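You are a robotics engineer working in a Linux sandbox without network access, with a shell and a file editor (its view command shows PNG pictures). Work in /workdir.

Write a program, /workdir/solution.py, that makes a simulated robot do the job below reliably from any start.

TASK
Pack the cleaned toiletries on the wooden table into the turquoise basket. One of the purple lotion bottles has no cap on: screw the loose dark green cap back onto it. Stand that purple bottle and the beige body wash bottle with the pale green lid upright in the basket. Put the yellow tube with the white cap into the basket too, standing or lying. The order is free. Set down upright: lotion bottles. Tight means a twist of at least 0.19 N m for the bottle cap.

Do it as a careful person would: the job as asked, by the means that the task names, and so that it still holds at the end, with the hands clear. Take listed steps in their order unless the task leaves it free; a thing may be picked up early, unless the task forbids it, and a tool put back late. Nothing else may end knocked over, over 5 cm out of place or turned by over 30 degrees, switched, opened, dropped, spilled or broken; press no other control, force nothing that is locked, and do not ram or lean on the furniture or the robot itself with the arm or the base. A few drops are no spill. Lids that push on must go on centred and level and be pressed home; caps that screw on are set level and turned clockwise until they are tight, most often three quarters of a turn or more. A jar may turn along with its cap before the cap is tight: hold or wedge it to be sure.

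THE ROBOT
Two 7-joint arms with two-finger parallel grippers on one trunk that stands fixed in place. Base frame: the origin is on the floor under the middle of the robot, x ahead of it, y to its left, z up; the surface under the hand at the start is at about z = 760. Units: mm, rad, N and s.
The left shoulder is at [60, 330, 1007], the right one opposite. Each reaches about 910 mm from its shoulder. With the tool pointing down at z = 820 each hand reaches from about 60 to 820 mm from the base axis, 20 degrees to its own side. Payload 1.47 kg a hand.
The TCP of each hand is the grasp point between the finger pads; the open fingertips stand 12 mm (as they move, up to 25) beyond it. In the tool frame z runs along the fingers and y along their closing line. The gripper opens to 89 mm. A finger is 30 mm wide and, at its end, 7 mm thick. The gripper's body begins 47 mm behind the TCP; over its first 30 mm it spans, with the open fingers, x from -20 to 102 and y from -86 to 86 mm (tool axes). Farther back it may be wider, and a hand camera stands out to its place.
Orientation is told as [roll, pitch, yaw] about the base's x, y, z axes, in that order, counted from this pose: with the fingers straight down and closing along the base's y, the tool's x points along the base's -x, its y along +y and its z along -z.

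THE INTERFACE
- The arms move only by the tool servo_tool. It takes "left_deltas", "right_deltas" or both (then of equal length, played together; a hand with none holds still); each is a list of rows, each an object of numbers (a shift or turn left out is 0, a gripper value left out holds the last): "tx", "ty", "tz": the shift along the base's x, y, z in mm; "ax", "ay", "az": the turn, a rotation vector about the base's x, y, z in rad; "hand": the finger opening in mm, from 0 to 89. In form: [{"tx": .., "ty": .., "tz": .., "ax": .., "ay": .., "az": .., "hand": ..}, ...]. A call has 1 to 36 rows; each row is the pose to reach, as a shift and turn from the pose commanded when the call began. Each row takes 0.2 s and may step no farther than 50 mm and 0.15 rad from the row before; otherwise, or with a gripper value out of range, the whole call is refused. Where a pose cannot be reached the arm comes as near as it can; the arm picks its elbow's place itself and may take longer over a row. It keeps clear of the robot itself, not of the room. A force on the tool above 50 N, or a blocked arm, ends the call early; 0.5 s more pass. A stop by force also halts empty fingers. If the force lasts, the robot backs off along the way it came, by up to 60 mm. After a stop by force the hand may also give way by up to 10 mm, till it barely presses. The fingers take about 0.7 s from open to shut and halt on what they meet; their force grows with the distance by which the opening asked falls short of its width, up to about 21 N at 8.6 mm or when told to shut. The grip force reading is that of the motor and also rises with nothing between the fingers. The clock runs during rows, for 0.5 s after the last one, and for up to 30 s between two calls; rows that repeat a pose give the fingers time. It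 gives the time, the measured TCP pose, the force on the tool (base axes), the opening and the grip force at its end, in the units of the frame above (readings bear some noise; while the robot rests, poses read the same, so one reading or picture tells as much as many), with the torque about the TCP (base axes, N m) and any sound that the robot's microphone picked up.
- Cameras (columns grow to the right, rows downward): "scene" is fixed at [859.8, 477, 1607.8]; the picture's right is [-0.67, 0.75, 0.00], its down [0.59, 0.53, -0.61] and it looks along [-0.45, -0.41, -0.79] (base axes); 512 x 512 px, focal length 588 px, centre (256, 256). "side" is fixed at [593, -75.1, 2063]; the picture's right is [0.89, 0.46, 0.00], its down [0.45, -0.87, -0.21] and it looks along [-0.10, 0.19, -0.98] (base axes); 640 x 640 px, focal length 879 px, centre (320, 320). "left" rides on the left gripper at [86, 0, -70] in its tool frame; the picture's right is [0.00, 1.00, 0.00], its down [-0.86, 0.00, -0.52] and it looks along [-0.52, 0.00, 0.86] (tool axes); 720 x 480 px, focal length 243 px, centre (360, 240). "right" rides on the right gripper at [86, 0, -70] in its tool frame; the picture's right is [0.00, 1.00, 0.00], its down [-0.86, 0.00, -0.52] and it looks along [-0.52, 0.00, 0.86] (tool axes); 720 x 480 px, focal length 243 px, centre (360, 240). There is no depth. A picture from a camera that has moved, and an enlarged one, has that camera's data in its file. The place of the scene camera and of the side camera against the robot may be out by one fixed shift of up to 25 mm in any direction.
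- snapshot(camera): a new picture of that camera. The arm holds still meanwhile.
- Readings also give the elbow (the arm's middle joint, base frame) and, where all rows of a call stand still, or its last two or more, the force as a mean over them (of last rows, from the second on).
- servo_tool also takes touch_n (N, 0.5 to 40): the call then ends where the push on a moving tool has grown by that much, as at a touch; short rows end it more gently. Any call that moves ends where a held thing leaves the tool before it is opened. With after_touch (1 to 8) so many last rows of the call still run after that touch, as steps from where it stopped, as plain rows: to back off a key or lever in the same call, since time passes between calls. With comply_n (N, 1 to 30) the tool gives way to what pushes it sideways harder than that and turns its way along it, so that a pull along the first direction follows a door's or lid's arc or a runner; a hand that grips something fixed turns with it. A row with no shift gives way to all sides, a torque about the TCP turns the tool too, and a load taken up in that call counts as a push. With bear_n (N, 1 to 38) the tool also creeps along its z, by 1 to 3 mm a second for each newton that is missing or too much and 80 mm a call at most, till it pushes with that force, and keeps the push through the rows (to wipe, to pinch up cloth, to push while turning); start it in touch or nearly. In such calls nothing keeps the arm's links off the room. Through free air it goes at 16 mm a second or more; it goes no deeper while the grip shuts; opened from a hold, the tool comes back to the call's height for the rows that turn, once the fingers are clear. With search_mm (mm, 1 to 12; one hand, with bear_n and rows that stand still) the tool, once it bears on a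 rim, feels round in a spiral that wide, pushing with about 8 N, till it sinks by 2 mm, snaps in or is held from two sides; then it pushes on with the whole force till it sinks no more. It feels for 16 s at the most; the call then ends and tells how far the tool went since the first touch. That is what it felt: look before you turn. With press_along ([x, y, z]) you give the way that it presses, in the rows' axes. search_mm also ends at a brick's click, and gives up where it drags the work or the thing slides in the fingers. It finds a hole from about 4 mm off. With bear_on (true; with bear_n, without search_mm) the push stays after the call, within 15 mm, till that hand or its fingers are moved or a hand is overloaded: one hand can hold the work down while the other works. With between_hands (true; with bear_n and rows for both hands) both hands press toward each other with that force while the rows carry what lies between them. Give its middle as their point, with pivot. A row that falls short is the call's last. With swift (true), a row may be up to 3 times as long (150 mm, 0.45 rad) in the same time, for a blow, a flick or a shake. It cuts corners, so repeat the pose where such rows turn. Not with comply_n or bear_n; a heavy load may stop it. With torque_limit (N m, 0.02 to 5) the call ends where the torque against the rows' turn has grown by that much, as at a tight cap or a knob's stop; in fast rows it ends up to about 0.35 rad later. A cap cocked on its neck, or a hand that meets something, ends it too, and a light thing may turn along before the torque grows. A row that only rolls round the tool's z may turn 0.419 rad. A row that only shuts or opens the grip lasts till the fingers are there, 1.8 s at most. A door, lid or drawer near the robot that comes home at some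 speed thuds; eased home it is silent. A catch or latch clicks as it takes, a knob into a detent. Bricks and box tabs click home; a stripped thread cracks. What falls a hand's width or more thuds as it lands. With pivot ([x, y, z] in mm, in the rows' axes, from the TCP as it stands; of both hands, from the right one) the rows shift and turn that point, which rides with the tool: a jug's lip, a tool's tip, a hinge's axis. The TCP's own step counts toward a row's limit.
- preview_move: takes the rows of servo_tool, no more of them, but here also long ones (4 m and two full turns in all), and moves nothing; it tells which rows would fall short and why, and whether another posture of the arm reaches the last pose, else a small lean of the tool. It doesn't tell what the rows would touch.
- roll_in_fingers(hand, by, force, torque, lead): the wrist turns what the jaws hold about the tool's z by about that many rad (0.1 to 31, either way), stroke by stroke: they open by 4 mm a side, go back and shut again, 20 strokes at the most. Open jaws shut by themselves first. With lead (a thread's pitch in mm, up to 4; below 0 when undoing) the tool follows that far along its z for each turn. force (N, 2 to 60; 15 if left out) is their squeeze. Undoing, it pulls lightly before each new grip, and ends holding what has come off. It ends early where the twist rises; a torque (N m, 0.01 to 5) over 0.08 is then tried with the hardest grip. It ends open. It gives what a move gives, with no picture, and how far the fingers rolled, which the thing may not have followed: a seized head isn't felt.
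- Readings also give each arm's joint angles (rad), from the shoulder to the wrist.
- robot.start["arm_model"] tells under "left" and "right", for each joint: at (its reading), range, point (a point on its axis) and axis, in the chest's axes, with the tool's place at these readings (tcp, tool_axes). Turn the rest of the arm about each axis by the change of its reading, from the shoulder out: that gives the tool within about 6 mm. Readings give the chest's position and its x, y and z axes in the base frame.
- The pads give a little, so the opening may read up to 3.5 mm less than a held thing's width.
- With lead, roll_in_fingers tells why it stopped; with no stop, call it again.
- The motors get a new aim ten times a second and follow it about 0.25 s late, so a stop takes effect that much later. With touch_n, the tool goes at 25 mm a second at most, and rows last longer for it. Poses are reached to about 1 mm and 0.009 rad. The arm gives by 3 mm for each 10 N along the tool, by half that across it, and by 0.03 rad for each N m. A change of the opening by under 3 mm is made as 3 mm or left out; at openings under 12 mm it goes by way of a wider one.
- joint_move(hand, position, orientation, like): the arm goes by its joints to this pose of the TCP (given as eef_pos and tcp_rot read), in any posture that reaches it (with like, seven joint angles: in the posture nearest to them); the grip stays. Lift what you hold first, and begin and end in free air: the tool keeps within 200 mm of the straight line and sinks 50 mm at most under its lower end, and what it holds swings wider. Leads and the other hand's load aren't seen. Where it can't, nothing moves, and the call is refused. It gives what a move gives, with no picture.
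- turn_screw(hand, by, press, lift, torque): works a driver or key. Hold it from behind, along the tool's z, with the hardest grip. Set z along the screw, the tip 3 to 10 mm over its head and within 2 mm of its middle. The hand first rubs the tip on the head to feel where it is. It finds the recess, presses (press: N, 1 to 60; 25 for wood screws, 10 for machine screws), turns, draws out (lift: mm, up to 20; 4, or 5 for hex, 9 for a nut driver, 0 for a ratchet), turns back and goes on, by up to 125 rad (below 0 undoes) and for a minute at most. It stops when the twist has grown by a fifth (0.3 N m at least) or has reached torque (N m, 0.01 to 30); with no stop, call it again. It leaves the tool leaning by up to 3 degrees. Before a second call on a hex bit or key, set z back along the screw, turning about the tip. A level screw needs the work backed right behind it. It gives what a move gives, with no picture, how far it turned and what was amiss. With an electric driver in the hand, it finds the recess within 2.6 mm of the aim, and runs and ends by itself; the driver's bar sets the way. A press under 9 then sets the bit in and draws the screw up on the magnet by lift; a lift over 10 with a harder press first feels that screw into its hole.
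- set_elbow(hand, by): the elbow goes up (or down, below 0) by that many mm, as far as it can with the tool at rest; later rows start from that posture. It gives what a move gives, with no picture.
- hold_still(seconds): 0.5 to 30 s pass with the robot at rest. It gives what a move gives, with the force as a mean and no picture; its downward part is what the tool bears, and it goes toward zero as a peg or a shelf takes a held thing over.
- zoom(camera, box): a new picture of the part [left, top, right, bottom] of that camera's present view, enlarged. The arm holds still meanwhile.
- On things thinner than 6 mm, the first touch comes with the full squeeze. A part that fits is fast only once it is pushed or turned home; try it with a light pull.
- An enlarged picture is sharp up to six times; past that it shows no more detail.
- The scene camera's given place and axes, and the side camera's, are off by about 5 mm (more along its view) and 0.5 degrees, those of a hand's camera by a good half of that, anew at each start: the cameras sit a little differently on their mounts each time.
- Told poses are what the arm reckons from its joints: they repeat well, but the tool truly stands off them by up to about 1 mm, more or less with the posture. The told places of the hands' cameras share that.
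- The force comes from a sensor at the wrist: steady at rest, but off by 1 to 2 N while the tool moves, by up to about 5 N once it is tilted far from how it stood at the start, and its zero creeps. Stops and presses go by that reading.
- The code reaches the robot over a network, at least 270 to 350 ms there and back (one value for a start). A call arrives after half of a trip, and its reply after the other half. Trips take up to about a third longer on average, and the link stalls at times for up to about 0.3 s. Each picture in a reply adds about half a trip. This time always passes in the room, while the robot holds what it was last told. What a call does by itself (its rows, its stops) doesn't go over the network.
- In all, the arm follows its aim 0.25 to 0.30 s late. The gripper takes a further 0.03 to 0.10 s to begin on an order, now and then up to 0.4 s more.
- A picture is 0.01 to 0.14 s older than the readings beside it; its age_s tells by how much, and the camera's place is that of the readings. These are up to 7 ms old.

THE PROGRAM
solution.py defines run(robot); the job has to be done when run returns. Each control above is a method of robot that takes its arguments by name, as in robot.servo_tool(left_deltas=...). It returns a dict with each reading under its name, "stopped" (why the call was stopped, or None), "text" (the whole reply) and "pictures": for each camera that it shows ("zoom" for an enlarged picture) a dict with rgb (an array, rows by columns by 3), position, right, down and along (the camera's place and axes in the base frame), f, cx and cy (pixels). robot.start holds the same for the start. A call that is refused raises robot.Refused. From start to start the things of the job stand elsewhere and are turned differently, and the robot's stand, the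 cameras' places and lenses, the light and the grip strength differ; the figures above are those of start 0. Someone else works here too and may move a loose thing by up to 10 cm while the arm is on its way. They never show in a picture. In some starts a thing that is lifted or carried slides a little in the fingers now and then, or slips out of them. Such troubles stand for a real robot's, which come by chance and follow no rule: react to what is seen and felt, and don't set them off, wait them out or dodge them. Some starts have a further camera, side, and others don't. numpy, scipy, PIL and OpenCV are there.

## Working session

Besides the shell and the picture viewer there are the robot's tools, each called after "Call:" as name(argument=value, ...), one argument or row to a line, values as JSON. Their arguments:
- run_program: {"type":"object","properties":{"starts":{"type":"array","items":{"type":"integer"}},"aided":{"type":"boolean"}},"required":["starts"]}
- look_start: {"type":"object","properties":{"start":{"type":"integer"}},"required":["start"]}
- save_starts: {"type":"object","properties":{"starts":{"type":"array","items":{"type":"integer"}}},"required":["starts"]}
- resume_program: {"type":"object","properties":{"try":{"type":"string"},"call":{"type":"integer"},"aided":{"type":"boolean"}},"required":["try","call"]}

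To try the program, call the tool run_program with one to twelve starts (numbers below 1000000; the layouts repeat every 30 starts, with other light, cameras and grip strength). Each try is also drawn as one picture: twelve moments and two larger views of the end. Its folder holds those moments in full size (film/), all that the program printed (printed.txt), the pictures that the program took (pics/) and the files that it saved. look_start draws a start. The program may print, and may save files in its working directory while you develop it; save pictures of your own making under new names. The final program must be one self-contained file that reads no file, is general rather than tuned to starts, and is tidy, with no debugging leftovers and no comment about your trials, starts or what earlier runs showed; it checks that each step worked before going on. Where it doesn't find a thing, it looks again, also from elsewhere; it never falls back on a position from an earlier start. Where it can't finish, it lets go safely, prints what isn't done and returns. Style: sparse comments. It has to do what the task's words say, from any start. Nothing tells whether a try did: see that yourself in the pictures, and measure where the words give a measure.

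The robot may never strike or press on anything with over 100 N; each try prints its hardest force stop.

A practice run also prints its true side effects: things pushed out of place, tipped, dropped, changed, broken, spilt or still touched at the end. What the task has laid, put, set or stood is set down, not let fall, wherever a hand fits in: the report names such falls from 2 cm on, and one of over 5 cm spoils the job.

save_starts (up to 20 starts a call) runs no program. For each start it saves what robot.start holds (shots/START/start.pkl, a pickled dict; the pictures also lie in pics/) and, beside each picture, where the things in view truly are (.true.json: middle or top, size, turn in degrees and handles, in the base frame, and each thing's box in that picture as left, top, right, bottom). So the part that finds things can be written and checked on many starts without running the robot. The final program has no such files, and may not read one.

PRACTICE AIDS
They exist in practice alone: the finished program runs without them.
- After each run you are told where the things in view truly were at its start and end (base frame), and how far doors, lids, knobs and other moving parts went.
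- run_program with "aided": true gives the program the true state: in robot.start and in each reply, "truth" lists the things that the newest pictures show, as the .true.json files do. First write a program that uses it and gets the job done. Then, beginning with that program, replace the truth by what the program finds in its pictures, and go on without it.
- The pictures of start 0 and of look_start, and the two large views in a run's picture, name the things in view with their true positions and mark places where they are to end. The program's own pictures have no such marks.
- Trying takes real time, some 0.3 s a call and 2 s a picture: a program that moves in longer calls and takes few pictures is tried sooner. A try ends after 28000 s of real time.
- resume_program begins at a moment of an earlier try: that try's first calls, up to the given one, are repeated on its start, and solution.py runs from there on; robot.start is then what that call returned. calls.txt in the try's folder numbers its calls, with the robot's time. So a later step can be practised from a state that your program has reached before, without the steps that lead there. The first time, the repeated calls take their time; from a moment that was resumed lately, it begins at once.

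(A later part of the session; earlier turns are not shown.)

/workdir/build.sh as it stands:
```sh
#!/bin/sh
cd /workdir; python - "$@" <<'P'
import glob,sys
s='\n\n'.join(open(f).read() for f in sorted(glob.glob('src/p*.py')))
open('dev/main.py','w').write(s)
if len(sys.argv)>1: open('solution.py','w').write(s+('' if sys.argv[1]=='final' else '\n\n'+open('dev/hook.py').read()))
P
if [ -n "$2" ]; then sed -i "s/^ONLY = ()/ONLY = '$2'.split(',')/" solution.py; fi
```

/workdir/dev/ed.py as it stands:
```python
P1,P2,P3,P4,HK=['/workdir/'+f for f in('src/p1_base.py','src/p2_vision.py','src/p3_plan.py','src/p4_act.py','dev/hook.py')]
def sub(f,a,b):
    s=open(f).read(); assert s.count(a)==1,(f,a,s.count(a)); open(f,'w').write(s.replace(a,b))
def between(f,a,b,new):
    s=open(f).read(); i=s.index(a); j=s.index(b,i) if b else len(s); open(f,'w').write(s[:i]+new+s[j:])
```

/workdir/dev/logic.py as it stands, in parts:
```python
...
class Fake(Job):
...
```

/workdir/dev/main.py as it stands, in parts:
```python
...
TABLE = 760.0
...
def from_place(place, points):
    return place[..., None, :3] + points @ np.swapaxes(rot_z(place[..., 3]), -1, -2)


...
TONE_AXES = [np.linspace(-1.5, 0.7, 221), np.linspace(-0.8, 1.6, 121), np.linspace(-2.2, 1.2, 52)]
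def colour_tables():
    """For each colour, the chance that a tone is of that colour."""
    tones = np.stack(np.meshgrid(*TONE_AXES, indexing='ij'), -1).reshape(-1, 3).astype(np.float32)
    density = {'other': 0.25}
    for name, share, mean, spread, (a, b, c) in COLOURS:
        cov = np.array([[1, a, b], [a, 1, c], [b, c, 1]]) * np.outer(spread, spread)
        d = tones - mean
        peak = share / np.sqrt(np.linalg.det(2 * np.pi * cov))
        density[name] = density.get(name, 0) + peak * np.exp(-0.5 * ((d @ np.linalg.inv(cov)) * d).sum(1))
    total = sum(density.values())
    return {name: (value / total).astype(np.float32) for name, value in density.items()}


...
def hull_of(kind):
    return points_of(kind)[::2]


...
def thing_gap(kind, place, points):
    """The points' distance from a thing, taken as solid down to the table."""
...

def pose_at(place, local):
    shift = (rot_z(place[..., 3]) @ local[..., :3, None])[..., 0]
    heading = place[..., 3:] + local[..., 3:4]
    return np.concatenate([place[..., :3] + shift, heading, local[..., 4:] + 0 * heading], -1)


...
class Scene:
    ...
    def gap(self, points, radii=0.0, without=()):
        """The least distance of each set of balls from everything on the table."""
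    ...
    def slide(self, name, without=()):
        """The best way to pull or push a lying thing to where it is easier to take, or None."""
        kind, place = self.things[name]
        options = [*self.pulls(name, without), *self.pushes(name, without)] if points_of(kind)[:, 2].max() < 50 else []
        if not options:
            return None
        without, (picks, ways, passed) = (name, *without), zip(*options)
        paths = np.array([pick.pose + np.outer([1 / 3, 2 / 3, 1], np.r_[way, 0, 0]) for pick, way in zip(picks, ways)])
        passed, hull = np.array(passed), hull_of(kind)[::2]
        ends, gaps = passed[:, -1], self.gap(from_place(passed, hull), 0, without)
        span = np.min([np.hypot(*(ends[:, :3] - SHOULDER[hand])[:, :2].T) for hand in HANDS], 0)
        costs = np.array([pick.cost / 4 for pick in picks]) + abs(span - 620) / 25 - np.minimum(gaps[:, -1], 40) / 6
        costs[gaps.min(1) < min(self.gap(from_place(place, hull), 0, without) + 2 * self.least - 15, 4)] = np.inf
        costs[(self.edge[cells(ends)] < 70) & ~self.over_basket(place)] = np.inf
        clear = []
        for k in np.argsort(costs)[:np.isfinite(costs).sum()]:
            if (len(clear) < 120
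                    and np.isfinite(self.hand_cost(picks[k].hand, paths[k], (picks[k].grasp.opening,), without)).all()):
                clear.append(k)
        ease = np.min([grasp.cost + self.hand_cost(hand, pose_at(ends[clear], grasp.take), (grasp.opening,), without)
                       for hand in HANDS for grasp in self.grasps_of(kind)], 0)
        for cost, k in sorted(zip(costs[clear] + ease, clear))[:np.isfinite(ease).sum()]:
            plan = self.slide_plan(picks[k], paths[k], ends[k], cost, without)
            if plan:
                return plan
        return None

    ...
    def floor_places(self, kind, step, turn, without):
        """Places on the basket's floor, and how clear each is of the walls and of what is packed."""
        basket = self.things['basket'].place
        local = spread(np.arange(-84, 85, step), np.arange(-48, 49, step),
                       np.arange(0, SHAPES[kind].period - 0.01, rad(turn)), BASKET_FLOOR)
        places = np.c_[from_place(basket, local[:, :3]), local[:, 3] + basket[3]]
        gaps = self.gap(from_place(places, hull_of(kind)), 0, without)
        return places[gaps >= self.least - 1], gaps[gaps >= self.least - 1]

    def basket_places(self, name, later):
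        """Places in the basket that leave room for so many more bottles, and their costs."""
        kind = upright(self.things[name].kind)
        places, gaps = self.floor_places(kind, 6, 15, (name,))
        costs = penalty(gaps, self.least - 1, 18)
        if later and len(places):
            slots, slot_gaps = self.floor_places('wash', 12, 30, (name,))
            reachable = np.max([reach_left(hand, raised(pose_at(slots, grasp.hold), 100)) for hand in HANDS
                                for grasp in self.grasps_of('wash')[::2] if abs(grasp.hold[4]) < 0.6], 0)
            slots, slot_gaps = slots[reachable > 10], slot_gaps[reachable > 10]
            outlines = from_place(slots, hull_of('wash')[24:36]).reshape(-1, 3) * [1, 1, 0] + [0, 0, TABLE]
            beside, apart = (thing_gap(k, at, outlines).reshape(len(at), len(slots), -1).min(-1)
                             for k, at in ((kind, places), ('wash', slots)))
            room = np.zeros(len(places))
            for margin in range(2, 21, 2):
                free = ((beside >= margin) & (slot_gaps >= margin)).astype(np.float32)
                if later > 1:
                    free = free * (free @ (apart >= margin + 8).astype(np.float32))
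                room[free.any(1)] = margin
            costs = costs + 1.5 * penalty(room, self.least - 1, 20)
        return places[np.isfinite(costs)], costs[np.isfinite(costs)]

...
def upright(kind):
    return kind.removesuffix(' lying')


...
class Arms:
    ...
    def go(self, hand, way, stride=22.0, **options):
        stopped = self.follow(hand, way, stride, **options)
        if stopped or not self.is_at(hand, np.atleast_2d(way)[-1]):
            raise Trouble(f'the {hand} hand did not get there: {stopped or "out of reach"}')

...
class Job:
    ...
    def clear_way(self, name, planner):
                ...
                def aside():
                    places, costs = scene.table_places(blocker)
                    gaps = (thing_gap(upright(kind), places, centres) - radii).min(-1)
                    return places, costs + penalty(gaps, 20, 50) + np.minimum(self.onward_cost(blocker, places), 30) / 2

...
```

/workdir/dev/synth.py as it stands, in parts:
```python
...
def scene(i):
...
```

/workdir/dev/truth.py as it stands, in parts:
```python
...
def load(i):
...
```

```bash
cd /workdir/dev && python - <<'E'
from ed import *
sub(P3, """def pose_at(place, local):""", """def in_batches(function, rows):
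    \"\"\"The function of all rows, taken a few at a time to spare memory.\"\"\"
    return np.concatenate([function(batch) for batch in np.array_split(rows, len(rows) // 48 + 1)])


def pose_at(place, local):""")
sub(P3, """            beside, apart = (thing_gap(k, at, outlines).reshape(len(at), len(slots), -1).min(-1)
                             for k, at in ((kind, places), ('wash', slots)))
""", """            beside, apart = (in_batches(lambda batch: thing_gap(k, batch[:, None], outlines).min(-1), at)
                             for k, at in ((kind, places), ('wash', slots)))
""")
sub(P3, """            outlines = from_place(slots, hull_of('wash')[24:36]).reshape(-1, 3) * [1, 1, 0] + [0, 0, TABLE]
""", """            outlines = from_place(slots, hull_of('wash')[24:36]) * [1, 1, 0] + [0, 0, TABLE]
""")
sub(P4, """                    gaps = (thing_gap(upright(kind), places, centres) - radii).min(-1)
""", """                    gaps = in_batches(lambda batch: (thing_gap(upright(kind), batch, centres) - radii).min(-1), places)
""")
sub(P3, """        passed, hull = np.array(passed), hull_of(kind)[::2]
        ends, gaps = passed[:, -1], self.gap(from_place(passed, hull), 0, without)
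""", """        passed, hull = np.array(passed), hull_of(kind)[::2]
        ends, gaps = passed[:, -1], in_batches(lambda batch: self.gap(from_place(batch, hull), 0, without), passed)
""")
E
cd .. && ./build.sh && python dev/replay.py 031_start2654 && cat > dev/memprof.py <<'E'
import tracemalloc,sys
from logic import *
import main
peak={}
def wrapm(cls,n):
    f=getattr(cls,n)
    def g(*a,**k):
        base=tracemalloc.get_traced_memory()[0]; tracemalloc.reset_peak(); r=f(*a,**k)
        peak[n]=max(peak.get(n,0),(tracemalloc.get_traced_memory()[1]-base)/1e6); return r
    setattr(cls,n,g)
for n in 'hand_cost carry floor_places basket_places table_places holding slide capping_cost set_room'.split(): wrapm(Scene,n)
tracemalloc.start()
import resource
for i in map(int,sys.argv[1:]):
    print(i,Fake(scene(i)).go(),{k:round(v) for k,v in peak.items()},resource.getrusage(0).ru_maxrss//1024,flush=True)
E
cd dev && python memprof.py 14 19 9
```

```text
import     peak 83 MB, now 81 MB, cpu 0.6
tables     peak 294 MB, now 279 MB, cpu 3.0
survey     peak 294 MB, now 284 MB, cpu 12.6
{'basket': ('basket', array([688., 277.])), 'bottle': ('open', array([ 737., -224.])), 'wash': ('wash', array([ 546., -207.])), 'tube': ('tube', array([ 566., -157.])), 'cap': ('cap', array([ 482., -152.]))}
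would take wash
plan       peak 361 MB, now 298 MB, cpu 17.6
14 ok w:rT(c2) t:lB(c6) w:lB(c6) b:rT(c13) SCREW b:lB(c9) 17s {'set_room': 62, 'hand_cost': 17, 'table_places': 18, 'floor_places': 96, 'basket_places': 36, 'carry': 8, 'holding': 7, 'capping_cost': 7} 215
19 ok [ba l push! x90 t20 reach278 d(-34 0 0) c0] [tu l pull! x-41 t48 reach3 d(-29 127 0) c13] t:lT(c16) t:lB(c5) w:rB(c5) b:lT(c17) SCREW b:lB(c3) 32s {'set_room': 62, 'hand_cost': 17, 'table_places': 18, 'floor_places': 96, 'basket_places': 36, 'carry': 8, 'holding': 7, 'capping_cost': 7, 'slide': 1} 235
9 ok b:rT(c9) [tu r push x-75 t50 reach30 d(-17 42 -51) c11] t:rT(c15) t:lB(c6) w:lB(c7) SCREW b:lB(c3) 15s {'set_room': 62, 'hand_cost': 17, 'table_places': 18, 'floor_places': 96, 'basket_places': 36, 'carry': 8, 'holding': 7, 'capping_cost': 7, 'slide': 1} 235
```

```bash
cd /workdir/dev && python -c "
from main import *; import pickle; pickle.dump(colour_tables(),open('/tmp/tab.pkl','wb'))" && python - <<'E'
from ed import *
sub(P2, """    tones = np.stack(np.meshgrid(*TONE_AXES, indexing='ij'), -1).reshape(-1, 3).astype(np.float32)
""", "")
sub(P2, """        d = tones - mean
        peak = share / np.sqrt(np.linalg.det(2 * np.pi * cov))
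        density[name] = density.get(name, 0) + peak * np.exp(-0.5 * ((d @ np.linalg.inv(cov)) * d).sum(1))
""", """        offsets = np.ix_(*[axis - middle for axis, middle in zip(TONE_AXES, mean)])
        square = sum(weight * offsets[i] * offsets[j] for (i, j), weight in np.ndenumerate(np.linalg.inv(cov)))
        peak = share / np.sqrt(np.linalg.det(2 * np.pi * cov))
        density[name] = density.get(name, 0) + (peak * np.exp(-0.5 * square)).astype(np.float32).ravel()
""")
sub(P2, "{name: (value / total).astype(np.float32) for name, value in density.items()}", "{name: value / total for name, value in density.items()}")
sub(P3, "        gaps = self.gap(from_place(places, hull_of(kind)), 0, without)\n", "        hull = hull_of(kind)\n        gaps = in_batches(lambda batch: self.gap(from_place(batch, hull), 0, without), places)\n")
E
cd .. && ./build.sh && cd dev && python -c "
from main import *; import pickle; a=pickle.load(open('/tmp/tab.pkl','rb')); b=colour_tables(); print({k:(float(abs(a[k]-b[k]).max().round(6)),b[k].dtype.name) for k in a})" && cd .. && python dev/replay.py 031_start2654 && ls runs/031_start2548/pics | grep png | tail -12 | paste - - - - - -; tail -28 runs/031_start2548/calls.txt | paste - - - -; python - <<'E'
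import glob,cv2,numpy as np
fs=sorted(glob.glob('/workdir/runs/031_start2548/pics/*.png'))[-9:]
ims=[]
for f in fs:
    im=cv2.resize(cv2.imread(f),(480,320)); cv2.putText(im,f.split('/')[-1],(5,18),0,0.6,(255,255,255),2); ims.append(im)
cv2.imwrite('/workdir/view/m.png',np.vstack([np.hstack(ims[k:k+3]) for k in (0,3,6)]))
E
```

```text
{'other': (9.999999974752427e-07, 'float32'), 'wood': (0.0, 'float32'), 'white': (9.999999974752427e-07, 'float32'), 'yellow': (9.999999974752427e-07, 'float32'), 'purple': (9.999999974752427e-07, 'float32'), 'turquoise': (9.999999974752427e-07, 'float32'), 'green': (9.999999974752427e-07, 'float32'), 'beige': (9.999999974752427e-07, 'float32')}
import     peak 83 MB, now 81 MB, cpu 0.6
tables     peak 193 MB, now 193 MB, cpu 0.9
survey     peak 283 MB, now 240 MB, cpu 10.6
{'basket': ('basket', array([688., 277.])), 'bottle': ('open', array([ 737., -224.])), 'wash': ('wash', array([ 546., -207.])), 'tube': ('tube', array([ 566., -157.])), 'cap': ('cap', array([ 482., -152.]))}
would take wash
plan       peak 283 MB, now 258 MB, cpu 16.0
174_left.png	176_left.png	178_left.png	180_right.png	182_right.png	185_right.png
187_left.png	190_left.png	192_left.png	194_right.png	196_right.png	198_right.png
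138 313.7 s joint_move	139 314.1 s snapshot	140 318.9 s joint_move	141 319.3 s snapshot
142 329.0 s joint_move	143 329.4 s snapshot	144 333.4 s joint_move	145 333.7 s snapshot
146 337.0 s joint_move	147 337.4 s snapshot	148 340.5 s joint_move	149 340.9 s snapshot
150 344.1 s joint_move	151 344.4 s snapshot	152 347.8 s joint_move	153 348.1 s snapshot
154 363.7 s joint_move	155 364.1 s snapshot	156 367.3 s joint_move	157 367.6 s snapshot
158 371.3 s joint_move	159 371.6 s snapshot	160 376.4 s joint_move	161 376.8 s snapshot
162 380.8 s joint_move	163 381.2 s snapshot	164 384.8 s joint_move	165 385.1 s snapshot
```

View /workdir/view/m.png

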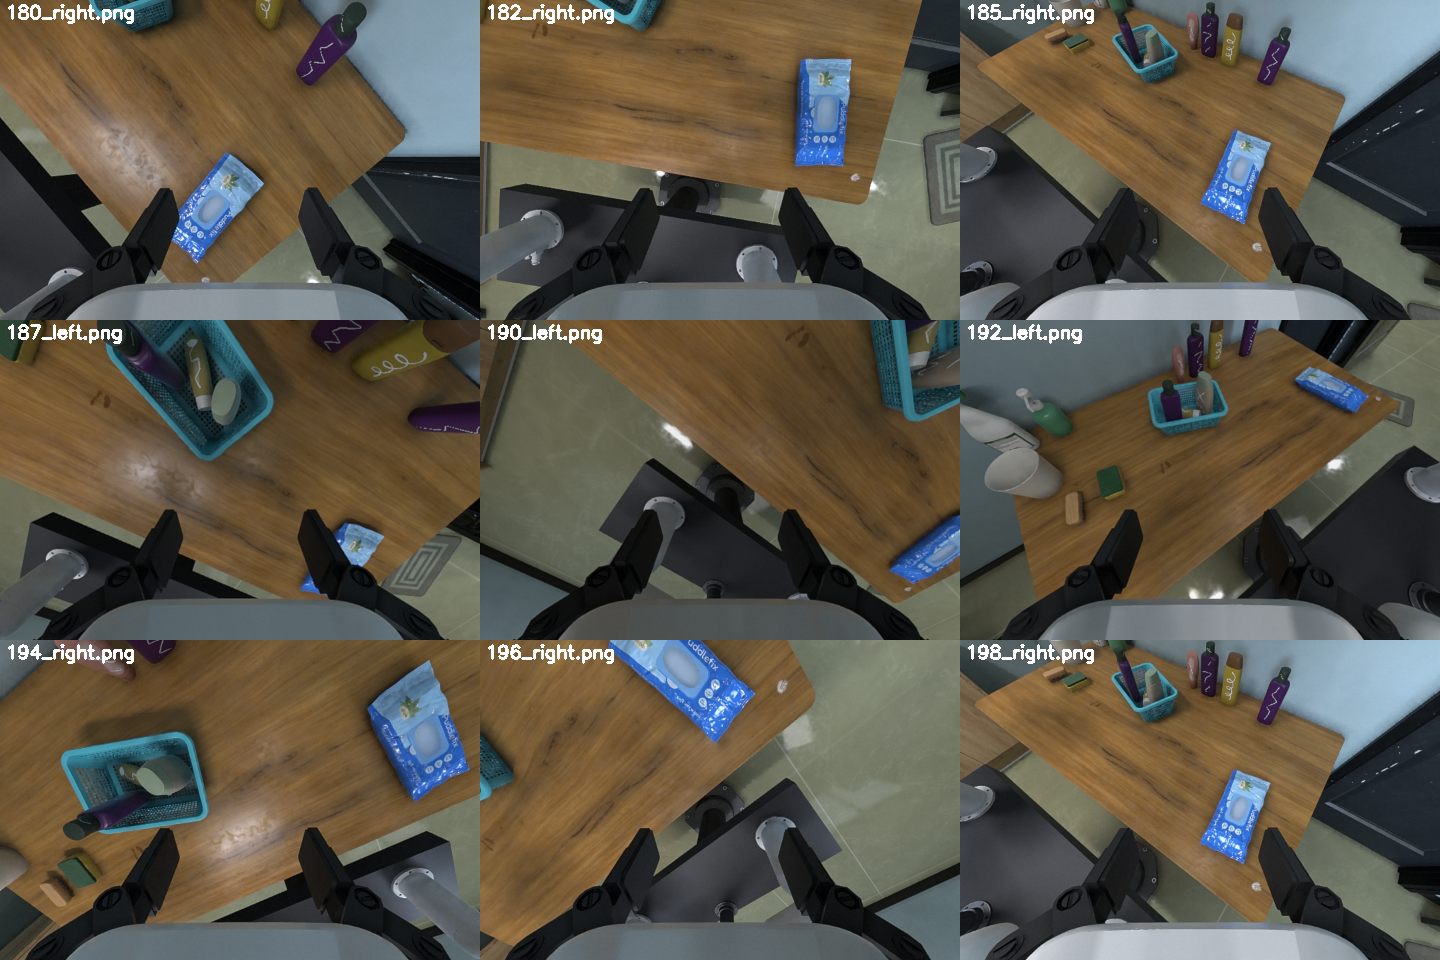

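```bash
cd /workdir && wc -l src/*.py && cat dev/replay.py && grep -n "def \|^class " src/p2_vision.py src/p4_act.py
```

```text
  220 src/p1_base.py
  318 src/p2_vision.py
  553 src/p3_plan.py
  694 src/p4_act.py
 1785 total
"""Offline: survey on the pictures of an unaided try, then the first plan; prints peak memory."""
import sys,json,glob,resource,time,cv2,numpy as np
sys.path.insert(0,'/workdir/dev')
from main import *
C=np.array([[0,1,0],[-.857,0,-.515],[-.515,0,.857]])
def load(f):
    j=json.load(open(f[:-4]+'.json')); j['rgb']=cv2.imread(f)[...,::-1].copy()
    R=np.array([j[k] for k in('right','down','along')]).T@C
    p=np.array(j['position'])-R@[86,0,-70]; cl,al=R[:,1],R[:,2]
    h=np.arctan2(cl[0],-cl[1]); return j,np.r_[p,h,np.arctan2(al[0]*np.cos(h)+al[1]*np.sin(h),-al[2])]
class Done(Exception): pass
class FakeArms:
    def __init__(s,files): s.files=list(files); s.at=dict(REST); s.reading={}
    def rest(s,h): s.at[h]=REST[h]
    def grip(s,h,o): return o
    def travel(s,h,p): s.at[h]=p
    def opening(s,h): return 88.8
    def pose(s,h): return s.at[h]
    def balls(s,h): return np.r_[arm_balls(h,easy_posture(h,s.at[h])),np.column_stack(hand_at(s.at[h],89))]
    def call(s,c,camera):
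        if not s.files: raise Done
        j,s.at[camera]=load(s.files.pop(0)); return {'pictures':{camera:j}}
class R: start={}
def pics(run): return [f for f in sorted(glob.glob(f'/workdir/runs/{run}/pics/*.png')) if '/000_' not in f]
if __name__=='__main__':
    mem('import'); job=Job(R); mem('tables')
    job.arms=FakeArms(pics(sys.argv[1])[:6]); job.survey(); mem('survey')
    print({n:(t.kind,t.place.round()[:2]) for n,t in job.scene.things.items()})
    def take(name,planner,plan): print('would take',name); raise Done
    job.take=take; job.approach=lambda *a: take(a[0],0,0)
    try: job.pack('tube')
    except Done: pass
    mem('plan')
src/p2_vision.py:34:def colour_tables():
src/p2_vision.py:47:def cells(points):
src/p2_vision.py:52:def box_corners(low, high):
src/p2_vision.py:56:def swollen(points, by):
src/p2_vision.py:60:class View:
src/p2_vision.py:63:    def __init__(self, picture, eye, tool):
src/p2_vision.py:78:    def note_table(self, table):
src/p2_vision.py:86:    def project(self, points):
src/p2_vision.py:90:    def sample(self, image, points):
src/p2_vision.py:96:    def outline(self, points):
src/p2_vision.py:100:    def paint(self, image, points, value):
src/p2_vision.py:105:    def hide_fingers(self, opening):
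src/p2_vision.py:115:    def chance(self, colour, window=np.s_[:, :]):
src/p2_vision.py:118:    def evidence(self, colour):
src/p2_vision.py:127:    def stencil(self, parts, halo=()):
src/p2_vision.py:143:class Eye:
src/p2_vision.py:146:    def __init__(self, tables):
src/p2_vision.py:149:    def wood_tone(self, tones):
src/p2_vision.py:155:    def calibrate(self, views, opening):
src/p2_vision.py:164:        def contrast(offset):
src/p2_vision.py:174:def climb(score, start, steps, finest):
src/p2_vision.py:192:def overlap(views, shape, place):
src/p2_vision.py:207:def refine(views, shape, place, step=6.0, finest=0.3):
src/p2_vision.py:213:def likeness(views, shape, place):
src/p2_vision.py:237:def exposure(view, shape, place):
src/p2_vision.py:251:def has_cap(views, place):
src/p2_vision.py:258:def search(views, shape, region, spots=4):
src/p2_vision.py:278:def table_top(views):
src/p2_vision.py:284:    def inside(sides):
src/p2_vision.py:292:def around(place, radius):
src/p2_vision.py:296:def footprints(solids):
src/p2_vision.py:303:def clutter_heights(views, table, known):
src/p4_act.py:3:class Trouble(Exception):
src/p4_act.py:7:class NoWay(Trouble):
src/p4_act.py:11:class Arms:
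src/p4_act.py:14:    def __init__(self, robot):
src/p4_act.py:17:    def call(self, control, **arguments):
src/p4_act.py:25:    def axes(self, hand):
src/p4_act.py:28:    def pose(self, hand):
src/p4_act.py:34:    def opening(self, hand):
src/p4_act.py:37:    def balls(self, hand):
src/p4_act.py:41:    def rows(self, hand, way):
src/p4_act.py:49:    def paced(self, hand, way, stride):
src/p4_act.py:58:    def follow(self, hand, way, stride=22.0, **options):
src/p4_act.py:67:    def can_follow(self, hand, way):
src/p4_act.py:71:    def is_at(self, hand, pose):
src/p4_act.py:75:    def go(self, hand, way, stride=22.0, **options):
src/p4_act.py:80:    def grip(self, hand, opening):
src/p4_act.py:85:    def travel(self, hand, pose):
src/p4_act.py:104:    def rest(self, hand):
src/p4_act.py:109:def mirrored(hand, x, y, z, heading, tilt):
src/p4_act.py:126:class Job:
src/p4_act.py:127:    def __init__(self, robot):
src/p4_act.py:138:    def look(self, hand):
src/p4_act.py:151:    def settled(self, name, views, kind, place):
src/p4_act.py:155:    def find(self, name, views, region, rivals=(), sure=SURE):
src/p4_act.py:161:        def possible(stance, place):
src/p4_act.py:172:    def survey(self):
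src/p4_act.py:206:    def observe(self, hand, *watched):
src/p4_act.py:234:    def peer(self, name):
src/p4_act.py:254:    def inspect(self):
src/p4_act.py:276:    def setback(self, hand, pose, reason):
src/p4_act.py:280:    def rise(self, hand):
src/p4_act.py:285:    def approach(self, name, pick, watcher=None):
src/p4_act.py:305:    def shut_on(self, name, hand, grasp):
src/p4_act.py:313:    def take(self, name, planner, plan):
src/p4_act.py:326:    def carry(self, hand, way, stride=18.0, **options):
src/p4_act.py:335:    def carry_leg(self, hand, way, stride=18.0):
src/p4_act.py:345:    def carry_along(self, hand, path, onward=(), watch=False):
src/p4_act.py:366:    def holding(self, hand):
src/p4_act.py:369:    def set_down(self, hand, place):
src/p4_act.py:383:    def deliver(self, name, plan, places):
src/p4_act.py:397:    def move(self, name, places):
src/p4_act.py:399:        def planner():
src/p4_act.py:411:    def slide(self, name, plan):
src/p4_act.py:431:    def put_aside(self, hand):
src/p4_act.py:443:    def unload(self, hand):
src/p4_act.py:454:    def let_go(self):
src/p4_act.py:467:    def packed(self, name):
src/p4_act.py:472:    def clear_way(self, name, planner):
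src/p4_act.py:484:                def aside():
src/p4_act.py:493:    def still_to_pack(self, name):
src/p4_act.py:496:    def onward_cost(self, name, places, without=()):
src/p4_act.py:505:    def staging(self, name, without=()):
src/p4_act.py:512:    def shift_basket(self, name):
src/p4_act.py:524:    def restage(self, name):
src/p4_act.py:528:        def unblocked(without):
src/p4_act.py:536:    def pack(self, name):
src/p4_act.py:545:    def unpack(self, name):
src/p4_act.py:554:    def cap(self):
src/p4_act.py:575:    def steady_bottle(self):
src/p4_act.py:589:    def screw(self):
src/p4_act.py:595:        def planner():
src/p4_act.py:615:    def seat_cap(self, seat):
src/p4_act.py:631:    def roll(self, by):
src/p4_act.py:637:    def tighten(self):
src/p4_act.py:650:    def left_to_do(self):
src/p4_act.py:654:    def next_step(self, tries):
src/p4_act.py:659:    def work(self):
src/p4_act.py:690:def run(robot):
```

```bash
cd /workdir && ls runs/031_start2548/pics | tail -60 && tail -40 runs/031_start2548/printed.txt
```

```text
119_left.json
119_left.png
121_left.json
121_left.png
123_left.json
123_left.png
129_left.json
129_left.png
132_left.json
132_left.png
135_left.json
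135_left.png
139_left.json
139_left.png
142_left.json
142_left.png
148_left.json
148_left.png
151_left.json
151_left.png
153_left.json
153_left.png
155_left.json
155_left.png
160_left.json
160_left.png
162_left.json
162_left.png
165_left.json
165_left.png
167_right.json
167_right.png
169_right.json
169_right.png
171_right.json
171_right.png
174_left.json
174_left.png
176_left.json
176_left.png
178_left.json
178_left.png
180_right.json
180_right.png
182_right.json
182_right.png
185_right.json
185_right.png
187_left.json
187_left.png
190_left.json
190_left.png
192_left.json
192_left.png
194_right.json
194_right.png
196_right.json
196_right.png
198_right.json
198_right.png
Looking again: the tube was not seen where it belongs
Not done: tube
```

```bash
cd /workdir && cat src/p2_vision.py
```

```text
# ---------------------------------------------------------------- seeing

# Colours as (log R/G, log B/G, log brightness) less those of the table: share, mean, spread, correlations.
COLOURS = [
    ('wood', 2.5, (0.00, -0.01, -0.01), (0.022, 0.055, 0.12), (-0.55, -0.07, 0.16)),
    ('wood', 0.8, (-0.06, 0.19, 0.19), (0.044, 0.099, 0.19), (-0.89, -0.63, 0.61)),
    ('wood', 0.4, (-0.03, 0.05, -0.35), (0.038, 0.081, 0.22), (-0.56, 0.25, 0.07)),
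    ('white', 1.0, (-0.29, 0.49, 0.50), (0.026, 0.041, 0.24), (-0.50, -0.16, 0.32)),
    ('yellow', 0.5, (-0.20, 0.08, 0.10), (0.022, 0.060, 0.22), (-0.35, -0.11, 0.45)),
    ('yellow', 0.5, (-0.24, 0.32, 0.47), (0.026, 0.112, 0.22), (-0.82, -0.66, 0.83)),
    ('purple', 0.6, (0.35, 1.18, -0.81), (0.056, 0.098, 0.20), (0.47, -0.25, 0.42)),
    ('purple', 0.3, (0.08, 1.00, -0.55), (0.112, 0.149, 0.27), (0.85, -0.57, -0.52)),
    ('purple', 0.4, (0.22, 0.82, -0.95), (0.105, 0.234, 0.35), (0.76, -0.50, -0.30)),
    ('turquoise', 1.0, (-1.04, 0.63, 0.15), (0.107, 0.035, 0.26), (-0.49, 0.68, -0.35)),
    ('turquoise', 1.0, (-0.76, 0.58, -0.04), (0.168, 0.051, 0.26), (-0.57, 0.39, 0.19)),
    ('green', 0.5, (-0.40, 0.41, -0.41), (0.045, 0.034, 0.16), (0.53, 0.68, 0.60)),
    ('green', 0.4, (-0.29, 0.23, -1.06), (0.092, 0.111, 0.31), (-0.75, -0.40, 0.69)),
    ('green', 0.5, (-0.37, 0.37, 0.38), (0.022, 0.028, 0.16), (0.00, 0.24, 0.25)),
    ('green', 0.3, (-0.36, 0.33, -0.11), (0.032, 0.035, 0.18), (-0.45, -0.04, 0.36)),
    ('beige', 0.6, (-0.12, 0.31, -0.12), (0.037, 0.061, 0.24), (-0.75, -0.47, 0.61)),
    ('other', 0.5, (-0.11, -0.43, -0.19), (0.021, 0.080, 0.18), (-0.32, -0.36, 0.41)),
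    ('other', 0.3, (0.06, 0.03, -0.49), (0.019, 0.056, 0.11), (-0.38, -0.14, 0.28)),
    ('other', 0.6, (-0.45, 0.60, 0.05), (0.050, 0.040, 0.35), (-0.60, 0.00, 0.00)),
    ('other', 0.5, (0.02, 0.38, -0.01), (0.104, 0.080, 0.32), (-0.84, -0.86, 0.85)),
]
AKIN = {'yellow': 'white', 'beige': 'green'}
CELL = 4
GRID = np.stack(np.meshgrid(np.arange(120.0, 1160, CELL), np.arange(-700.0, 800, CELL), TABLE, indexing='ij'),
                -1)[:, :, 0]
WOOD_HUE = np.array([0.29, -0.55])
TONE_AXES = [np.linspace(-1.5, 0.7, 221), np.linspace(-0.8, 1.6, 121), np.linspace(-2.2, 1.2, 52)]


def colour_tables():
    """For each colour, the chance that a tone is of that colour."""
    density = {'other': 0.25}
    for name, share, mean, spread, (a, b, c) in COLOURS:
        cov = np.array([[1, a, b], [a, 1, c], [b, c, 1]]) * np.outer(spread, spread)
        offsets = np.ix_(*[axis - middle for axis, middle in zip(TONE_AXES, mean)])
        square = sum(weight * offsets[i] * offsets[j] for (i, j), weight in np.ndenumerate(np.linalg.inv(cov)))
        peak = share / np.sqrt(np.linalg.det(2 * np.pi * cov))
        density[name] = density.get(name, 0) + (peak * np.exp(-0.5 * square)).astype(np.float32).ravel()
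    total = sum(density.values())
    return {name: value / total for name, value in density.items()}


def cells(points):
    index = np.rint((points[..., :2] - GRID[0, 0, :2]) / CELL).astype(int)
    return np.clip(index[..., 0], 0, GRID.shape[0] - 1), np.clip(index[..., 1], 0, GRID.shape[1] - 1)


def box_corners(low, high):
    return np.stack(np.meshgrid(*zip(low, high)), -1).reshape(-1, 3).astype(float)


def swollen(points, by):
    return (points[:, None] + box_corners([-by] * 3, [by] * 3)).reshape(-1, 3)


class View:
    """A picture of a hand camera, sorted into colours, with the robot itself left out."""

    def __init__(self, picture, eye, tool):
        self.eye, self.tool = eye, tool
        self.told = np.array(picture['position'], float)
        self.axes = np.array([picture[key] for key in ('right', 'down', 'along')], float)
        self.focal, self.centre = picture['f'], np.array([picture['cx'], picture['cy']]) - 0.5
        logs = np.log(cv2.GaussianBlur(picture['rgb'].astype(np.float32), (0, 0), 0.8) + 4)
        tone = np.stack([logs[..., 0] - logs[..., 1], logs[..., 2] - logs[..., 1], logs.mean(-1)], -1)
        self.brightness = tone[..., 2].copy()
        self.usable = np.ones(tone.shape[:2], np.uint8)
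        tone -= eye.wood_tone(self.sample(tone, GRID[70:180:2, 75:300:2]).reshape(-1, 3))
        steps = [np.clip(np.rint((tone[..., k] - axis[0]) / (axis[1] - axis[0])), 0, len(axis) - 1).astype(int)
                 for k, axis in enumerate(TONE_AXES)]
        self.tone = np.ravel_multi_index(steps, [len(axis) for axis in TONE_AXES]).astype(np.int32)
        self.maps, self.on_table = {}, np.ones(tone.shape[:2], np.float32)

    def note_table(self, table):
        """Marks the pixels that have the table behind them; the floor has colours like those of the things."""
        pixels = np.moveaxis(np.indices(self.usable.shape)[::-1], 0, -1)
        rays = np.dstack([(pixels - self.centre) / self.focal, np.ones(self.usable.shape)]) @ self.axes
        origin = self.told + self.eye.offset @ self.axes
        spots = origin + rays * (origin[2] - TABLE) / np.maximum(-rays[..., 2:], 0.01)
        self.on_table = table[cells(spots)].astype(np.float32)

    def project(self, points):
        local = (points - self.told) @ self.axes.T - self.eye.offset
        return self.centre + self.focal * local[..., :2] / np.maximum(local[..., 2:], 1), local[..., 2]

    def sample(self, image, points):
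        """The image's values where these points show; zero outside of it."""
        pixels, depth = self.project(points)
        pixels = np.where(depth[..., None] > 15, np.clip(pixels, -9, 9999), -9).astype(np.float32)
        return cv2.remap(image, pixels, None, cv2.INTER_LINEAR)

    def outline(self, points):
        pixels, depth = self.project(points)
        return cv2.convexHull(np.rint(pixels * 16).astype(np.int32))[:, 0] if depth.min() > 15 else None

    def paint(self, image, points, value):
        outline = self.outline(points)
        if outline is not None:
            cv2.fillConvexPoly(image, outline, value, shift=4)

    def hide_fingers(self, opening):
        tip, half = fingertip(opening), opening / 2
        pad = box_corners((-18, half - 3, tip - 44), (17, half + 12, tip + 2))
        link = box_corners((-16, half - 1, tip - 56), (12, half + 25, tip - 34))
        knuckle = box_corners((-16, 40, -75), (14, 62 + 0.35 * opening, -58))
        body = box_corners((-25, 0, -60), (25, 54, -45))
        for part in (pad, np.r_[link, knuckle], body):
            for side in (1, -1):
                self.paint(self.usable, from_tool(self.tool, part * [1, side, 1]), 0)

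    def chance(self, colour, window=np.s_[:, :]):
        return self.eye.tables[colour][self.tone[window]] * self.usable[window]

    def evidence(self, colour):
        """+1 where the colour shows, -1 on bare table, a little less than 0 on what may stand in front."""
        if colour not in self.maps:
            own = self.chance(colour) + (0.6 * self.chance(AKIN[colour]) if colour in AKIN else 0)
            own, wood = (cv2.GaussianBlur(part, (0, 0), 1.3) for part in (own, self.chance('wood')))
            rest = 0.25 * (1 - own - wood)
            self.maps[colour] = self.usable * (own - wood - 0.15 * rest) / (own + wood + rest)
        return self.maps[colour]

    def stencil(self, parts, halo=()):
        """The window that holds these solids, which of them each pixel shows (from 1), and their full area."""
        outlines = [self.outline(points) for points in (*parts, *halo)]
        if any(outline is None for outline in outlines):
            return None
        every = np.concatenate(outlines)
        low, high = np.maximum(every.min(0) // 16, 0), np.minimum(every.max(0) // 16 + 2, self.usable.shape[::-1])
        if (high <= low).any():
            return None
        labels = np.zeros((high - low)[::-1], np.uint8)
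        distance = [np.linalg.norm(points.mean(0) - self.told) for points in parts] + [np.inf] * len(halo)
        for k in np.argsort(distance)[::-1]:
            cv2.fillConvexPoly(labels, outlines[k] - low * 16, int(k) + 1, shift=4)
        return np.s_[low[1]:high[1], low[0]:high[0]], labels, cv2.contourArea(outlines[-1]) / 256


class Eye:
    """What is known of one hand camera: the table's tone in it, and its offset from the told place."""

    def __init__(self, tables):
        self.tables, self.offset, self.tones = tables, np.zeros(3), []

    def wood_tone(self, tones):
        tones = tones[(abs(tones[:, :2] - WOOD_HUE) < [0.15, 0.22]).all(1)]
        if len(tones) > 400 or not self.tones:
            self.tones.append(np.median(tones, 0) if len(tones) else [*WOOD_HUE, 4.4])
        return np.median(self.tones, 0).astype(np.float32)

    def calibrate(self, views, opening):
        """Finds the offset from where the edges of the open fingers show."""
        tip, half = fingertip(opening), opening / 2
        edges = [((15, 1.5, 0), (15, 5.5, 0), (0, 0, 1)), ((11, 0, 0), (-13, 0, 0), (0, -1, 0)),
                 ((-15, 0, -3), (-15, 0, -28), (0, -1, 0)), ((15, 7, -2), (15, 7, -12), (0, 1, 0))]
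        points = np.concatenate([np.linspace(a, b, 12) for a, b, _ in edges]) + [0, half, tip]
        outward = np.repeat([way for _, _, way in edges], 12, axis=0) * 0.9
        inside, outside = (np.stack([p, p * [1, -1, 1]]) for p in (points - outward, points + outward))

        def contrast(offset):
            self.offset = offset
            return sum(np.clip(view.sample(view.brightness, from_tool(view.tool, outside))
                               - view.sample(view.brightness, from_tool(view.tool, inside)), -1, 1).sum()
                       for view in views)

        coarse = np.stack(np.meshgrid(*[np.arange(-6, 7, 1.5)] * 3), -1).reshape(-1, 3)
        self.offset = climb(contrast, max(coarse, key=contrast), np.eye(3), 0.1)


def climb(score, start, steps, finest):
    """Pattern search for the highest score."""
    best, value, scale = np.array(start, float), score(start), 1.0
    for _ in range(80):
        before = value
        for step in steps:
            for trial in (best + scale * step, best - scale * step):
                gained = score(trial)
                if gained > value:
                    best, value = trial, gained
                    break
        if value == before:
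            scale /= 2
            if scale < finest:
                break
    return best


def overlap(views, shape, place):
    """How much the pictures speak for the shape at this place."""
    parts = [from_place(place, points) for _, points in shape.parts]
    total = 0.0
    for view in views:
        stencil = view.stencil(parts)
        if stencil:
            window, labels, _ = stencil
            distance = np.linalg.norm(view.told - place[:3])
            for k, (colour, _) in enumerate(shape.parts):
                evidence = view.evidence(colour)[window] * (0.03 + view.on_table[window])
                total += distance * evidence.sum(where=labels == k + 1)
    return total


def refine(views, shape, place, step=6.0, finest=0.3):
    turn = step / abs(shape.parts[0][1][:, 0]).max()
    steps = np.array([[step, 0, 0, 0], [0, step, 0, 0], [0, 0, 0, turn]])[:3 if shape.period else 2]
    return climb(lambda trial: overlap(views, shape, trial), place, steps, finest / step)


def likeness(views, shape, place):
    """About 1 if the shape is there, 0 or less if it is not; views count as far as nothing hides it."""
    parts = [from_place(place, points) for _, points in shape.parts]
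    halo = swollen(np.concatenate(parts), 8)
    in_front = {'turquoise', 'purple'} - set(dict(shape.parts))
    total, weight = np.zeros(len(parts)), np.zeros(len(parts))
    for view in views:
        stencil = view.stencil(parts, [halo])
        if not stencil:
            continue
        window, labels, area = stencil
        usable = view.usable[window] > 0
        unhidden = usable & (sum(view.chance(colour, window) for colour in in_front) < 0.5)
        share = (usable & (labels > 0)).sum() / max(area, 1)
        beside = usable & (labels > len(parts))
        for k, (colour, _) in enumerate(shape.parts):
            inside, evidence = usable & ndimage.binary_erosion(labels == k + 1), view.evidence(colour)[window]
            if inside.sum() > 12 and beside.any():
                trust = share * unhidden[inside].mean() ** 2
                total[k] += trust * (evidence[inside].mean() - np.maximum(evidence[beside], 0).mean())
                weight[k] += trust
    return (total / np.maximum(weight, 0.3)).mean()


def exposure(view, shape, place):
    """What share of the shape's outline shows against the table, and what share is bare table."""
    parts = [from_place(place, points) for _, points in shape.parts]
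    stencil = view.stencil(parts, [np.concatenate(parts)])
    if not stencil:
        return 0.0, 0.0
    window, labels, area = stencil
    usable = view.usable[window] > 0
    unlike_wood = [k + 1 for k, (colour, _) in enumerate(shape.parts) if colour != 'beige']
    core = ndimage.binary_erosion(usable & np.isin(labels, unlike_wood), iterations=2)
    seen = view.on_table[window].sum(where=usable & (labels > 0)) / max(area, 1)
    return seen, view.chance('wood', window).sum(where=core) / max(core.sum(), 30)


def has_cap(views, place):
    above = raised(place[:3], np.arange(150, 186, 5))[None]
    green = sum(view.sample(view.chance('green'), above) for view in views)
    seen = sum(view.sample(view.usable.astype(np.float32), above) for view in views)
    return (green / np.maximum(seen, 1)).max() > 0.6


def search(views, shape, region, spots=4):
    """The likeliest places of the shape in a region of the grid, best first, each with its likeness."""
    colour, points = shape.parts[0]
    heat = 0
    for height in np.percentile(points[:, 2], [25, 50, 75]):
        level = raised(GRID, height)
        votes = sum(view.sample(view.evidence(colour), level) for view in views)
        heat = heat + votes / (1 + sum(view.sample(view.usable.astype(np.float32), level) for view in views))
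    heat = ndimage.gaussian_filter(heat, points[:, 1].max() / 2 / CELL)
    heat[~region] = -9
    peaks = np.argwhere(region & (heat == ndimage.maximum_filter(heat, 50 // CELL)))
    found = []
    for i, j in sorted(peaks, key=lambda at: -heat[tuple(at)])[:spots]:
        yaws = np.arange(0, shape.period + 0.01, rad(46))
        rough = [refine(views, shape, np.r_[GRID[i, j], yaw], 12, 5) for yaw in yaws]
        place = refine(views, shape, max(rough, key=lambda place: overlap(views, shape, place)), 2.4)
        found.append((likeness(views, shape, place), place))
    return sorted(found, key=lambda item: -item[0])


def table_top(views):
    """The cells of the grid that lie on the table: the rectangle that holds the most bare wood."""
    wood = sum(view.sample(view.chance('wood'), GRID) for view in views)
    seen = sum(view.sample(view.usable.astype(np.float32), GRID) for view in views)
    gain = (wood - 0.35 * seen) / (seen + 1)

    def inside(sides):
        x, y = np.moveaxis((GRID - [650, 0, 0]) @ rot_z(sides[4]), -1, 0)[:2]
        return (x > sides[0]) & (x < sides[1]) & (y > sides[2]) & (y < sides[3])

    steps = np.diag([96, 96, 96, 96, 0.03])
    return inside(climb(lambda sides: gain.sum(where=inside(sides)), np.array([-200, 200, -300, 300, 0]), steps, 0.03))


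def around(place, radius):
    return np.hypot(GRID[..., 0] - place[0], GRID[..., 1] - place[1]) < radius


def footprints(solids):
    covered = np.zeros(GRID.shape[:2], np.uint8)
    for points in solids:
        cv2.fillConvexPoly(covered, cv2.convexHull(np.rint((points - GRID[0, 0])[:, 1::-1] / CELL).astype(np.int32)), 1)
    return covered > 0


def clutter_heights(views, table, known):
    """How high unknown things may stand on each cell: up to where some view saw bare table past it."""
    levels = [0, 20, 35, 50, 65, 85, 110]
    free, taken = np.zeros((len(levels),) + table.shape, bool), np.zeros(table.shape, bool)
    for view in views:
        wood = view.chance('wood')
        strange = view.usable - wood
        for points in known:
            view.paint(strange, swollen(points, 5), 0)
        taken |= view.sample(strange, GRID) > 0.5
        for k, level in enumerate(levels):
            free[k] |= view.sample(wood, raised(GRID, level)) > 0.8
    region = ndimage.binary_erosion(table, iterations=3) & ~footprints(known)
    taken = ndimage.binary_opening(taken & region & ~free[0], iterations=2)
    heights = np.where(free.any(0), np.take(levels, free.argmax(0)), TALLEST) * taken
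    return ndimage.grey_closing(heights, 3)
```

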